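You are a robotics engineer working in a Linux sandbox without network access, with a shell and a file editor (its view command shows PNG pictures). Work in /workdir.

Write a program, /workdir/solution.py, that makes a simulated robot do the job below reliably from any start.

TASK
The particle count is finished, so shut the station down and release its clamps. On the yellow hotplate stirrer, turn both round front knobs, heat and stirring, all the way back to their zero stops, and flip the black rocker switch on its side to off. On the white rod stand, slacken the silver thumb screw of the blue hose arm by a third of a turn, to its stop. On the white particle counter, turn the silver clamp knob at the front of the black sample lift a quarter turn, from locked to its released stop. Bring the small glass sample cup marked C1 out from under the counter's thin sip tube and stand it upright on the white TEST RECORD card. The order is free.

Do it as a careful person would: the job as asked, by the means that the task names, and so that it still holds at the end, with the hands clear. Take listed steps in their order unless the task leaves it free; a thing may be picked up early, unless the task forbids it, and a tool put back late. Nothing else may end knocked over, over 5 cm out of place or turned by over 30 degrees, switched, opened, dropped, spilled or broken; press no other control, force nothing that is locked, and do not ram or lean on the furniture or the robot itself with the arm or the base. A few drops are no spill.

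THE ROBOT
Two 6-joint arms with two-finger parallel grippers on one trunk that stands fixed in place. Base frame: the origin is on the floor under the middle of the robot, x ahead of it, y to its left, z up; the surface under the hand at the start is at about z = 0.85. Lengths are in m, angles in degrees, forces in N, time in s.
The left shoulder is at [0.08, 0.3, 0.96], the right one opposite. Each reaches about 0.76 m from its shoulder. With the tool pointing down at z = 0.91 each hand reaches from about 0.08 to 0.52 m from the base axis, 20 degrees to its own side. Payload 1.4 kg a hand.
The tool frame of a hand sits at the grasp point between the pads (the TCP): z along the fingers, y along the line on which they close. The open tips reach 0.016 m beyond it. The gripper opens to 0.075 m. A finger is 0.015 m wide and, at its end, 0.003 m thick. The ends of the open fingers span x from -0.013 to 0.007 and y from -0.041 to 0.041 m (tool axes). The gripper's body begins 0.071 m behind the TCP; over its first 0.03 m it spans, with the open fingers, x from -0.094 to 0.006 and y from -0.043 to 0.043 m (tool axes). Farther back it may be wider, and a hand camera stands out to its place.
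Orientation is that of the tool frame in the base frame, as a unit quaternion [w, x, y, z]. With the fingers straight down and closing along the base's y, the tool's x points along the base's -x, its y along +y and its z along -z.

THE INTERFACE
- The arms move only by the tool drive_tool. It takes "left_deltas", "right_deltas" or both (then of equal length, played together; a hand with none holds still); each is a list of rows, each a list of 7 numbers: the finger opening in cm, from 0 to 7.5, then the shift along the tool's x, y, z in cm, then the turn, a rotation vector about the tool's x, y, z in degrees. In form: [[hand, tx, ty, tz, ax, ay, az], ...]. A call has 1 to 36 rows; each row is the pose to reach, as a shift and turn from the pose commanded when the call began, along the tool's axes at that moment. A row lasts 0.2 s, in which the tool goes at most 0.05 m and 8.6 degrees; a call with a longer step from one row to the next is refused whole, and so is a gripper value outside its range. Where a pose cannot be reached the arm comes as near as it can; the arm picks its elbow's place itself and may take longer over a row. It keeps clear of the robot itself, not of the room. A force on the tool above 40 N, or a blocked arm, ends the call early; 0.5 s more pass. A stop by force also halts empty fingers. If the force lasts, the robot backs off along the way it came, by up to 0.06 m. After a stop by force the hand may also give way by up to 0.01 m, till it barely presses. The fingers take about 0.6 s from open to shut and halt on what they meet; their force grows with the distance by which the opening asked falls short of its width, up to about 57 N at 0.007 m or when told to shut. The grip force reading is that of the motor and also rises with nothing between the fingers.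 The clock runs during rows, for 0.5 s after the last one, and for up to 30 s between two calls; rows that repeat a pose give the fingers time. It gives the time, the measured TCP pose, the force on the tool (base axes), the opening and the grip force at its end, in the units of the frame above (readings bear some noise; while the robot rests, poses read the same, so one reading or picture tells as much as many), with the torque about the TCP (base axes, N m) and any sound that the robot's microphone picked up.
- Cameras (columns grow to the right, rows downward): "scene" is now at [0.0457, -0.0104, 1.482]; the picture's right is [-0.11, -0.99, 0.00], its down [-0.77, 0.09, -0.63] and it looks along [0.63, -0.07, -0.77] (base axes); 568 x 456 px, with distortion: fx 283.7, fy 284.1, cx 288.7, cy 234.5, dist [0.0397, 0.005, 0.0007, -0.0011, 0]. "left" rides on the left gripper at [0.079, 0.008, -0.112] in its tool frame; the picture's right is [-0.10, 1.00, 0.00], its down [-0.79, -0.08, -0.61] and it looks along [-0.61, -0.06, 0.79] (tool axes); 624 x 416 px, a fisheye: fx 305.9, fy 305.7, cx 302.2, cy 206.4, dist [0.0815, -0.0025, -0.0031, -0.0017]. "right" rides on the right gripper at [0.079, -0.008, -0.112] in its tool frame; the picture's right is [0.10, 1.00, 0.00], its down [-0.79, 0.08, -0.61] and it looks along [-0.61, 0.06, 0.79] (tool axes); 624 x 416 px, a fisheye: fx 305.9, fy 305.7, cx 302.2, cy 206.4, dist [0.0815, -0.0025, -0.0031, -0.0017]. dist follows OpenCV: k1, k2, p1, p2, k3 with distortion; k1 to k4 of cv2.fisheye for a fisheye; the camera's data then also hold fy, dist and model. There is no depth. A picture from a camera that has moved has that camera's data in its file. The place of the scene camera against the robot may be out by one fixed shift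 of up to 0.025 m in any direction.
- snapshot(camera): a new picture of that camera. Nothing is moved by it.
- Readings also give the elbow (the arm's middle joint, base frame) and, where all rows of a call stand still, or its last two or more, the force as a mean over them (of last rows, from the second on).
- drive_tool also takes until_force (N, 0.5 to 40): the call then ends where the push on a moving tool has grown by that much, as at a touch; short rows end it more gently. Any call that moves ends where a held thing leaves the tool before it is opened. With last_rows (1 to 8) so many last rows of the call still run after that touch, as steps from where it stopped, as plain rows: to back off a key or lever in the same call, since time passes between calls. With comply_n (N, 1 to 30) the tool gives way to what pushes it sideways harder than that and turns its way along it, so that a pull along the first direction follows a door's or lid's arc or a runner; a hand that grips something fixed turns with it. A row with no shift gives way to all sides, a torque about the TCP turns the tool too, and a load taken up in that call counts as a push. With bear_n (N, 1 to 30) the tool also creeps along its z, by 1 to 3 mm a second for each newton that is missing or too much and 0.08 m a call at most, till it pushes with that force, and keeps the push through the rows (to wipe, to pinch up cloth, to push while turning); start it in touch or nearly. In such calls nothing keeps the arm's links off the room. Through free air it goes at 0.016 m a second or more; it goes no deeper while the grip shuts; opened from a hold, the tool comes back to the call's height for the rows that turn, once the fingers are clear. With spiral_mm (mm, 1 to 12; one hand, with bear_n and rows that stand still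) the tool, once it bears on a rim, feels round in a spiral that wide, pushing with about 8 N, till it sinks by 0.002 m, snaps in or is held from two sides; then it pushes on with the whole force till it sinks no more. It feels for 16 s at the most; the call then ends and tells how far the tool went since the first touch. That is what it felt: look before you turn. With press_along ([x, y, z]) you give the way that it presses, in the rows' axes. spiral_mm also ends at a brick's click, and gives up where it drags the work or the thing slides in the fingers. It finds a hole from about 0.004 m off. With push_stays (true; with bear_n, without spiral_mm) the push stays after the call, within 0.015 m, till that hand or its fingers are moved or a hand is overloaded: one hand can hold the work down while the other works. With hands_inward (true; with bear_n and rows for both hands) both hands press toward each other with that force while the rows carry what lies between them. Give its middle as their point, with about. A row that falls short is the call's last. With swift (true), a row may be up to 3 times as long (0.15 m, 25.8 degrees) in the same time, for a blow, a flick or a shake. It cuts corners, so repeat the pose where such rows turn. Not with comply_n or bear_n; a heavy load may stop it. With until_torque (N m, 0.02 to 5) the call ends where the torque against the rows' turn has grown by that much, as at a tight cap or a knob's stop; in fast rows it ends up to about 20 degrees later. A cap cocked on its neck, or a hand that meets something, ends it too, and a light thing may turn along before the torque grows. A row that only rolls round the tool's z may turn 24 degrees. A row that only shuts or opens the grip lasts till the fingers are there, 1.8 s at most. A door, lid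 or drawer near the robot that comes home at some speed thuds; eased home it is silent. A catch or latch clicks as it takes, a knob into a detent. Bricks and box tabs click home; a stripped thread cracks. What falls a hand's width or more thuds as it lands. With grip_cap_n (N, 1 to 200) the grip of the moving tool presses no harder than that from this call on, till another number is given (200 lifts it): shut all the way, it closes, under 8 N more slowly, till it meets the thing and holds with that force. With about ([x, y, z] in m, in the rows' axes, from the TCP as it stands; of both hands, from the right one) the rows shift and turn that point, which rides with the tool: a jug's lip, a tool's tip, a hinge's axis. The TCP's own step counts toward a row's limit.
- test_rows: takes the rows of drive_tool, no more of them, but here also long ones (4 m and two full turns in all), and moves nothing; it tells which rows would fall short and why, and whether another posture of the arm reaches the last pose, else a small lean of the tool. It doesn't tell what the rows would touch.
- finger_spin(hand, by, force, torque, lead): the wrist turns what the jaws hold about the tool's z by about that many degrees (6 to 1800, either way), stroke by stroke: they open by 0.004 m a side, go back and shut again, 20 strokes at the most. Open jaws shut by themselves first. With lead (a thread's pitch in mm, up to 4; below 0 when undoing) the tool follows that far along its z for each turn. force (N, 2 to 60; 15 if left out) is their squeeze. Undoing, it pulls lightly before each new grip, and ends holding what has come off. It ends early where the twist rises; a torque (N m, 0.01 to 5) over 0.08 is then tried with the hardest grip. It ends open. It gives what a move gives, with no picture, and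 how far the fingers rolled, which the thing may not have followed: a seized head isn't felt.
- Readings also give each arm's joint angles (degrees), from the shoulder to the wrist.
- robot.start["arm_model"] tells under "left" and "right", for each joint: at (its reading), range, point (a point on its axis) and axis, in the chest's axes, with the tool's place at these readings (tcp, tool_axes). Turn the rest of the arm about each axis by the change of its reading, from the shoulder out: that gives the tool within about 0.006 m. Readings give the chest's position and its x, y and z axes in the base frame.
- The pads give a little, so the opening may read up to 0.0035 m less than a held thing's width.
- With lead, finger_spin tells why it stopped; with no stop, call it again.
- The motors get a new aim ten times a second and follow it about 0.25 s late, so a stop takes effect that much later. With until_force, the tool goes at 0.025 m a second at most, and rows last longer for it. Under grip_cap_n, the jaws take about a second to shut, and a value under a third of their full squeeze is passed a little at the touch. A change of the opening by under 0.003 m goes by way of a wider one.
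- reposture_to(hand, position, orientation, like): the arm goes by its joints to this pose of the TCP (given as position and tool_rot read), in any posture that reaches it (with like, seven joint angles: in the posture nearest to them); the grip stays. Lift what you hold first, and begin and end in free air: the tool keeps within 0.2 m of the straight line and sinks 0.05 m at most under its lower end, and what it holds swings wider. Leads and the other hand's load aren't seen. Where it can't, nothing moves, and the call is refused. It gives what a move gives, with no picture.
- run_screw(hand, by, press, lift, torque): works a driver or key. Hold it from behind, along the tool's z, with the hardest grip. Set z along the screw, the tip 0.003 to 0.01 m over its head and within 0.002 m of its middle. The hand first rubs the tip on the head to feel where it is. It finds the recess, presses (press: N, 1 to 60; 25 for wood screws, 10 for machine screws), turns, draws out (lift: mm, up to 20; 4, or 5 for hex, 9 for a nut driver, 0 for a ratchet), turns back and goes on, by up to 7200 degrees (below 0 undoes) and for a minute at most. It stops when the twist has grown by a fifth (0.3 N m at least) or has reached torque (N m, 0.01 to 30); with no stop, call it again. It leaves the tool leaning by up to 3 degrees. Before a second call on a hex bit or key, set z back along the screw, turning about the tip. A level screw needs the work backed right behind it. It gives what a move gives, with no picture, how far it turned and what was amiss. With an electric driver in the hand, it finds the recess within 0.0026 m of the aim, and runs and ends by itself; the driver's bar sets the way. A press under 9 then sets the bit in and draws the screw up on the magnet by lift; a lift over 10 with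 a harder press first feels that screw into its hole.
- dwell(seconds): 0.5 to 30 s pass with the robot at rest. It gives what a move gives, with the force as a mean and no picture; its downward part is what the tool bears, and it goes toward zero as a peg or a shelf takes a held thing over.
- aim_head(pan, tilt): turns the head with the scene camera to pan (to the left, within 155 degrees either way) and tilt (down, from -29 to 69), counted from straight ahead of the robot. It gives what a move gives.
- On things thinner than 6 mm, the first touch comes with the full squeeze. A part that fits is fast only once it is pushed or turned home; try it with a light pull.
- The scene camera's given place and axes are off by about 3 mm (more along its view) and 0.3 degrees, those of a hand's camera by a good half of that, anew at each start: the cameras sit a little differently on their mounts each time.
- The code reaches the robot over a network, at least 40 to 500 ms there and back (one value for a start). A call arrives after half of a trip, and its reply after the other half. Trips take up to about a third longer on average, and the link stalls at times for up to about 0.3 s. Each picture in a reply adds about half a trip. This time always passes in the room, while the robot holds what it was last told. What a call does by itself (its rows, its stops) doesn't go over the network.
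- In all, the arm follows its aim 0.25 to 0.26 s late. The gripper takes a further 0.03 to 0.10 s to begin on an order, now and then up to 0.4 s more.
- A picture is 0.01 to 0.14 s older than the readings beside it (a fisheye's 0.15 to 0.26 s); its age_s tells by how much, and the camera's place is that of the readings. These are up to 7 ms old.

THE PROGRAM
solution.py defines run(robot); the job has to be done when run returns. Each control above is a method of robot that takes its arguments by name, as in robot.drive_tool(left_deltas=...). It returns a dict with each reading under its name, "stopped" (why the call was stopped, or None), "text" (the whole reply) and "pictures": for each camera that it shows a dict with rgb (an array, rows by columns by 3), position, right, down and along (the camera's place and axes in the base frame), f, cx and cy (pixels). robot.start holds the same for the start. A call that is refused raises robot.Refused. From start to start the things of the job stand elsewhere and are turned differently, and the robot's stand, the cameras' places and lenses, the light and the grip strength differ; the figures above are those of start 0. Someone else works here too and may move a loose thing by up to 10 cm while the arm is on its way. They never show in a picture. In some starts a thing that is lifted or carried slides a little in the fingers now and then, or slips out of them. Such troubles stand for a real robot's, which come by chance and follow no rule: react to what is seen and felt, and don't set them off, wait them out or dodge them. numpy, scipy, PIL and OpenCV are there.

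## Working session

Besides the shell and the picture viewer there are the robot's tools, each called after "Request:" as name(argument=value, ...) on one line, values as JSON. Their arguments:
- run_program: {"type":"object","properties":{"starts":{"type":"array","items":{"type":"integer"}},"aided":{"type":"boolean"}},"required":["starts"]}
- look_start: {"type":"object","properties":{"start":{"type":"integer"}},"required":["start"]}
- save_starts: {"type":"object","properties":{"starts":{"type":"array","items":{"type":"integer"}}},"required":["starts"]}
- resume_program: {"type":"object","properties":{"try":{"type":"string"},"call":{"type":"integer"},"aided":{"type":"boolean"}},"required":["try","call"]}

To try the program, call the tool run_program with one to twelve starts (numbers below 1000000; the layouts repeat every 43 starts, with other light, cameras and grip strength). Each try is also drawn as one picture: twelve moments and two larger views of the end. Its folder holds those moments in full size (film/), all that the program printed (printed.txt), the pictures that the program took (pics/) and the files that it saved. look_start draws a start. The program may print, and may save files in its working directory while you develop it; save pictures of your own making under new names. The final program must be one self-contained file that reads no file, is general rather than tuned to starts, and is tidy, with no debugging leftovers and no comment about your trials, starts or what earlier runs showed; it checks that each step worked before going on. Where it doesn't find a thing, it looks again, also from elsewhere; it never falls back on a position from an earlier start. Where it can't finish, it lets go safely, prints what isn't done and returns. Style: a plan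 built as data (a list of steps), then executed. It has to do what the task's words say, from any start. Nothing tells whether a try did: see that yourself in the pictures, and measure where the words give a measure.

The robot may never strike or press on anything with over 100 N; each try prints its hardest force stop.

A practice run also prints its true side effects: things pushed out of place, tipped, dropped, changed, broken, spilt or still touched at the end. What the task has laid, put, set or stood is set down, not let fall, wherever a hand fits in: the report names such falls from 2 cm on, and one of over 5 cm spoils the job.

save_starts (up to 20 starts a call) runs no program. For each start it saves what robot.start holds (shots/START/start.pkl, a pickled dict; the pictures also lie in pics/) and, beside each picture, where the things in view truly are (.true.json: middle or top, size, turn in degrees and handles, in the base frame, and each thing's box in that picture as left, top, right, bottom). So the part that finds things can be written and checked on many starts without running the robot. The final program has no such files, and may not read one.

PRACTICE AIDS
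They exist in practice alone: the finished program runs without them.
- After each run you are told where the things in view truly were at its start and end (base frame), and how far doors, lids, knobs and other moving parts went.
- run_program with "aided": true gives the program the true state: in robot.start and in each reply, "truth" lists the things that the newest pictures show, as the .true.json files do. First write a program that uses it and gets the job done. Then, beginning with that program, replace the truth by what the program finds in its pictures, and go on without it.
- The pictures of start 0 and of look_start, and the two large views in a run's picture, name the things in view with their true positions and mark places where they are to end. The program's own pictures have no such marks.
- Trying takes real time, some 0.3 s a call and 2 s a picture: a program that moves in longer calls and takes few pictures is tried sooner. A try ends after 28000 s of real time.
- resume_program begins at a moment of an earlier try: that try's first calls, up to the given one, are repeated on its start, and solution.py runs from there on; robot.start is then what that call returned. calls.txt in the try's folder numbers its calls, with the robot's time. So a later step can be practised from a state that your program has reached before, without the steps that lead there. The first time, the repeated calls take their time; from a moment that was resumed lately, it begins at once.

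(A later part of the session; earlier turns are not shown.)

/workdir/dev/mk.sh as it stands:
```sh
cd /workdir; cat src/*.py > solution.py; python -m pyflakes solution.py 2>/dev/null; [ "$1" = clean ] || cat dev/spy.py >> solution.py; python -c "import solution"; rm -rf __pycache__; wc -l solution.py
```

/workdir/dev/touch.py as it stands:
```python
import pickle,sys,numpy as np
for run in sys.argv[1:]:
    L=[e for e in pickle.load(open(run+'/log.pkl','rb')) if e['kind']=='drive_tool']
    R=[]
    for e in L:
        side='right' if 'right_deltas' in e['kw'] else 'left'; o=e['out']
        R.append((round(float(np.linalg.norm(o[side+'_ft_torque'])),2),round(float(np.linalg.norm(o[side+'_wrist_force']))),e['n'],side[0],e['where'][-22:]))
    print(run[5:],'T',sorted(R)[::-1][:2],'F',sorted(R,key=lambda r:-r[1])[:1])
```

Request:
run_program(starts=[7020,7016], aided=true)

```text
start 7020: the program ran to its end; ended at 143 s after 89 calls; force stops 0; side effects: none; picture: runs/052_start7020/film.png
truly, at the start (base frame, m): heat knob middle [0.498, 0.191, 0.901], turned to 120.0 degrees (shut 0.0, open 270.0); stirring knob middle [0.501, 0.107, 0.901], turned to 135.0 degrees (shut 0.0, open 270.0); arm thumb screw middle [0.605, -0.008, 1.152], turned to 0.0 degrees (shut 0.0, open 120.0); lift clamp knob middle [0.493, -0.394, 0.902], turned to 0.0 degrees (shut 0.0, open 90.0); sample cup middle [0.548, -0.271, 0.892], turned -5.0 degrees; test record card middle [0.377, -0.108, 0.851], turned 100.0 degrees; sample lift middle [0.534, -0.352, 0.884], slid to -0.0 (shut 0.0, open 0.035); control key middle [0.463, -0.542, 0.873], slid to -0.0 (shut 0.0, open 0.003); shift key middle [0.483, -0.549, 0.874], slid to -0.0 (shut 0.0,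 open 0.003); function key middle [0.466, -0.563, 0.873], slid to -0.0 (shut 0.0, open 0.003); hotplate stirrer middle [0.649, 0.156, 0.9], turned -87.0 degrees; caps lock key middle [0.501, -0.541, 0.876], slid to -0.0 (shut 0.0, open 0.003); tab key middle [0.52, -0.537, 0.878], slid to -0.0 (shut 0.0, open 0.003); system key middle [0.468, -0.582, 0.873], slid to -0.0 (shut 0.0, open 0.003); grave key middle [0.538, -0.53, 0.88], slid to -0.0 (shut 0.0, open 0.003); letter z key middle [0.487, -0.579, 0.874], slid to -0.0 (shut 0.0, open 0.003)
truly, at the end (base frame, m): heat knob middle [0.498, 0.191, 0.901], turned to 120.0 degrees (shut 0.0, open 270.0); stirring knob middle [0.501, 0.107, 0.901], turned to 135.0 degrees (shut 0.0, open 270.0); arm thumb screw middle [0.605, -0.008, 1.152], turned to 0.0 degrees (shut 0.0, open 120.0); lift clamp knob middle [0.493, -0.394, 0.902], turned to -0.0 degrees (shut 0.0, open 90.0); sample cup middle [0.376, -0.107, 0.87], turned -5.0 degrees; test record card middle [0.378, -0.106, 0.851], turned 100.0 degrees; sample lift middle [0.534, -0.352, 0.884], slid to -0.0 (shut 0.0, open 0.035); tube stand middle [0.705, -0.048, 1.21], turned -90.0 degrees; blue hose arm middle [0.636, 0.025, 1.165], turned to 0.0 degrees (shut 0.0, open 110.0); hotplate stirrer middle [0.649, 0.156, 0.9], turned -87.0 degrees; big beaker middle [0.676, 0.166, 1.03], turned -38.0 degrees
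truly, parts that move: heat knob turns from 0 (shut) to 270 (open) degrees: 120 at the start, 120 to 120 on the way, 120 at the end; stirring knob turns from 0 (shut) to 270 (open) degrees: 135 at the start, 135 to 135 on the way, 135 at the end; arm thumb screw turns from 0 (shut) to 120 (open) degrees: 0 at the start, 0 to 0 on the way, 0 at the end; lift clamp knob turns from 0 (shut) to 90 (open) degrees: 0 at the start, 0 to 0 on the way, -0 at the end; sample lift slides from 0 (shut) to 35 (open) mm: -0 at the start, -0 to -0 on the way, -0 at the end; control key slides from 0 (shut) to 3 (open) mm: -0 at the start, -0 to -0 on the way, -0 at the end; shift key slides from 0 (shut) to 3 (open) mm: -0 at the start, -0 to -0 on the way, -0 at the end; function key slides from 0 (shut) to 3 (open) mm: -0 at the start, -0 to -0 on the way, -0 at the end

start 7016: the program ran to its end; ended at 140 s after 88 calls; force stops 0; side effects: none; picture: runs/052_start7016/film.png
truly, at the start (base frame, m): heat knob middle [0.548, 0.141, 0.901], turned to 120.0 degrees (shut 0.0, open 270.0); stirring knob middle [0.551, 0.057, 0.901], turned to 135.0 degrees (shut 0.0, open 270.0); arm thumb screw middle [0.655, -0.058, 1.152], turned to 0.0 degrees (shut 0.0, open 120.0); lift clamp knob middle [0.543, -0.444, 0.902], turned to 0.0 degrees (shut 0.0, open 90.0); sample cup middle [0.598, -0.336, 0.892], turned -177.0 degrees; test record card middle [0.41, -0.09, 0.851], turned 147.0 degrees; sample lift middle [0.584, -0.402, 0.884], slid to -0.0 (shut 0.0, open 0.035); control key middle [0.513, -0.592, 0.873], slid to -0.0 (shut 0.0, open 0.003); shift key middle [0.533, -0.599, 0.874], slid to -0.0 (shut 0.0, open 0.003); caps lock key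 middle [0.551, -0.591, 0.876], slid to -0.0 (shut 0.0, open 0.003); tab key middle [0.57, -0.587, 0.878], slid to -0.0 (shut 0.0, open 0.003); function key middle [0.516, -0.613, 0.873], slid to -0.0 (shut 0.0, open 0.003); grave key middle [0.588, -0.58, 0.88], slid to -0.0 (shut 0.0, open 0.003); escape key middle [0.605, -0.577, 0.882], slid to -0.0 (shut 0.0, open 0.003); system key middle [0.518, -0.632, 0.873], slid to -0.0 (shut 0.0, open 0.003); letter a key middle [0.554, -0.617, 0.876], slid to -0.0 (shut 0.0, open 0.003)
truly, at the end (base frame, m): heat knob middle [0.548, 0.141, 0.901], turned to 120.0 degrees (shut 0.0, open 270.0); stirring knob middle [0.551, 0.057, 0.901], turned to 135.0 degrees (shut 0.0, open 270.0); arm thumb screw middle [0.655, -0.058, 1.152], turned to 0.0 degrees (shut 0.0, open 120.0); lift clamp knob middle [0.543, -0.444, 0.902], turned to -0.0 degrees (shut 0.0, open 90.0); sample cup middle [0.409, -0.088, 0.87], turned -177.0 degrees; test record card middle [0.412, -0.088, 0.851], turned 147.0 degrees; tube stand middle [0.755, -0.098, 1.21], turned -90.0 degrees; blue hose arm middle [0.686, -0.025, 1.165], turned to 0.0 degrees (shut 0.0, open 110.0); sample lift middle [0.584, -0.402, 0.884], slid to -0.0 (shut 0.0, open 0.035); hotplate stirrer middle [0.699, 0.106, 0.9], turned -87.0 degrees; big beaker middle [0.726, 0.116, 1.03], turned -38.0 degrees
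truly, parts that move: heat knob turns from 0 (shut) to 270 (open) degrees: 120 at the start, 120 to 120 on the way, 120 at the end; stirring knob turns from 0 (shut) to 270 (open) degrees: 135 at the start, 135 to 135 on the way, 135 at the end; arm thumb screw turns from 0 (shut) to 120 (open) degrees: 0 at the start, 0 to 0 on the way, 0 at the end; lift clamp knob turns from 0 (shut) to 90 (open) degrees: 0 at the start, 0 to 0 on the way, -0 at the end; sample lift slides from 0 (shut) to 35 (open) mm: -0 at the start, -0 to -0 on the way, -0 at the end; control key slides from 0 (shut) to 3 (open) mm: -0 at the start, -0 to -0 on the way, -0 at the end; shift key slides from 0 (shut) to 3 (open) mm: -0 at the start, -0 to -0 on the way, -0 at the end; caps lock key slides from 0 (shut) to 3 (open) mm: -0 at the start, -0 to -0 on the way, -0 at the end
```

```bash
cd /workdir && grep -h "FIT.*cup.* n 1 \|TROUBLE\|RES" runs/052_*/printed.txt | cut -c1-130; python dev/touch.py runs/052_*
```

```text
  9   FIT right cup ok 0.77 102 m2 0.0 step [ 0.2  0.   0.2  0.1 -0.   0. ] n 1 0.1s
 12   RES cup_is_on_card False [-294.4  103.3   23.8] 0.0s
 12   RES plan_haul right [ 0.83 -0.24 -0.5 ] op 0.075 card False cup in C [0.013 0.108 0.024] 1.4s
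 15   FIT right cup ok 0.69  84 m2 0.0 step [ 0.6 -0.3 -0.5 -0.  -0.1  0. ] n 1 0.2s
 16   TROUBLE forced @ move_cup>haul_cup>reach>measured>_measure
 19   FIT right cup ok 0.83 111 m2 0.0 step [ 0.1 -0.   0.5  0.  -0.1 -0. ] n 1 0.2s
 22   RES cup_is_on_card False [-296.4  106.3   24.5] 0.0s
 22   RES plan_haul right [ 0.73 -0.46 -0.5 ] op 0.075 card False cup in C [0.013 0.105 0.024] 1.4s
 25   FIT right cup ok 0.67  80 m2 0.1 step [ 0.5 -0.3 -0.9  0.  -0.1 -0. ] n 1 0.2s
 28   FIT right cup ok 0.53  62 m2 0.3 step [-0.1 -0.2 -0.8  0.  -0.  -0. ] n 1 0.3s
 40   FIT right cup ok 0.80 107 m2 0.0 step [-0.1 -0.   0.1  0.1  0.  -0. ] n 1 0.2s
 43   RES cup_is_on_card False [-260.8  135.3   24.4] 0.0s
 43   RES plan_haul right [ 0.67  0.05 -0.74] op 0.075 card True cup in C [-0.032  0.101  0.024] 1.2s
 46   FIT right cup ok 0.85 114 m2 0.0 step [-0.2 -0.   0.5  0.1 -0.   0. ] n 1 0.2s
 49   FIT right cup ok 0.82 109 m2 1.5 step [ 0.5  1.7 -0.9  0.  -0.  -0.1] n 1 0.3s
 83   FIT right cup ok 0.56  75 m2 0.1 step [ 0.1  0.  -0.9  0.   0.1  0. ] n 1 0.2s
 86   RES cup_is_on_card True [ 3.5 -0.9  2.6] 0.0s
  9   FIT right cup ok 0.71  95 m2 0.0 step [ 0.3  0.1 -0.1  0.1  0.1  0. ] n 1 0.2s
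 12   RES cup_is_on_card False [-191.1 -143.6   23.9] 0.0s
 12   RES plan_haul right [ 0.48 -0.72 -0.5 ] op 0.075 card False cup in C [0.013 0.123 0.024] 1.3s
 15   FIT right cup ok 0.59  71 m2 0.1 step [ 0.1 -0.1  0.3  0.1  0.2  0.1] n 1 0.2s
 16   TROUBLE forced @ move_cup>haul_cup>reach>measured>_measure
 19   FIT right cup ok 0.75 100 m2 0.0 step [ 0.1  0.   0.7  0.1 -0.1 -0. ] n 1 0.2s
 22   RES cup_is_on_card False [-193.5 -143.8   24.6] 0.0s
 22   RES plan_haul right [ 0.44 -0.76 -0.47] op 0.075 card False cup in C [0.013 0.121 0.024] 1.6s
 25   FIT right cup ok 0.47  54 m2 0.1 step [-0.  -0.3  1.  -0.1  0.1  0. ] n 1 0.2s
 28   FIT right cup ok 0.39  45 m2 0.5 step [-0.4 -0.7  0.8  0.1 -0.  -0. ] n 1 0.2s
 41   FIT right cup ok 0.83 111 m2 0.0 step [-0.1 -0.  -0.3  0.   0.  -0. ] n 1 0.1s
 44   RES cup_is_on_card False [-207.  -100.2   24.1] 0.0s
 44   RES plan_haul right [ 0.74  0.05 -0.67] op 0.075 card True cup in C [-0.027  0.1    0.024] 1.2s
 47   FIT right cup ok 0.81 109 m2 0.1 step [-0.2 -0.   0.8  0.1 -0.  -0. ] n 1 0.2s
 50   FIT right cup ok 0.70  89 m2 1.5 step [-0.2  1.9 -0.4  0.2  0.  -0.1] n 1 0.4s
 84   FIT right cup ok 0.58  78 m2 0.0 step [-0.1 -0.   0.4  0.  -0.  -0. ] n 1 0.2s
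 87   RES cup_is_on_card True [-0.   0.6  2.7] 0.0s
052_start7016 T [(0.17, 3, 77, 'r', 'r_until_it_rests>glide'), (0.14, 5, 33, 'r', 'carry_cup>settle>glide')] F [(0.06, 7, 41, 'r', 'd>inspect>go_to>travel')]
052_start7020 T [(0.13, 1, 7, 'r', 'p>inspect>go_to>travel'), (0.12, 9, 23, 'r', 'cup>reach>go_to>travel')] F [(0.12, 9, 23, 'r', 'cup>reach>go_to>travel')]
```

```bash
cd /workdir && sh dev/mk.sh clean && python dev/lint.py; cp solution.py dev/clean_053.py; rm -rf dev/src_053; cp -r src dev/src_053; head -40 solution.py; awk 'length>112' solution.py | wc -l; ls runs | grep -c start80
```

```text
1930 solution.py
unused def run
['    print(f"Not done: {step.title} ({reason})")', '            print("Not begun: " + "; ".join(later.title for later in PLAN[index + 1:]))']
"""Shut down the particle-count station.

The head camera finds the three devices. Each thing is then measured with a
hand camera, by fitting a model of its edges, just before the hand works on it.
Every step checks its own result.
"""
from contextlib import suppress
from dataclasses import dataclass
from functools import cached_property
from itertools import product

import cv2
import numpy as np
from scipy.ndimage import map_coordinates
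from scipy.spatial.transform import Rotation

# ---------------------------------------------------------------- geometry

X, Y, Z = np.eye(3)
SIDES = ("left", "right")
BENCH_Z = 0.85


class Trouble(Exception):
    """A step cannot go on as planned."""


def unit(v):
    v = np.asarray(v, float)
    return v / (np.linalg.norm(v, axis=-1, keepdims=True) + 1e-12)


def shift(*offset):
    """Transform for a shift, given as x, y, z or as one vector (or many)."""
    offset = np.asarray(offset if len(offset) == 3 else offset[0], float)
    T = np.tile(np.eye(4), offset.shape[:-1] + (1, 1))
    T[..., :3, 3] = offset
    return T


0
0
```

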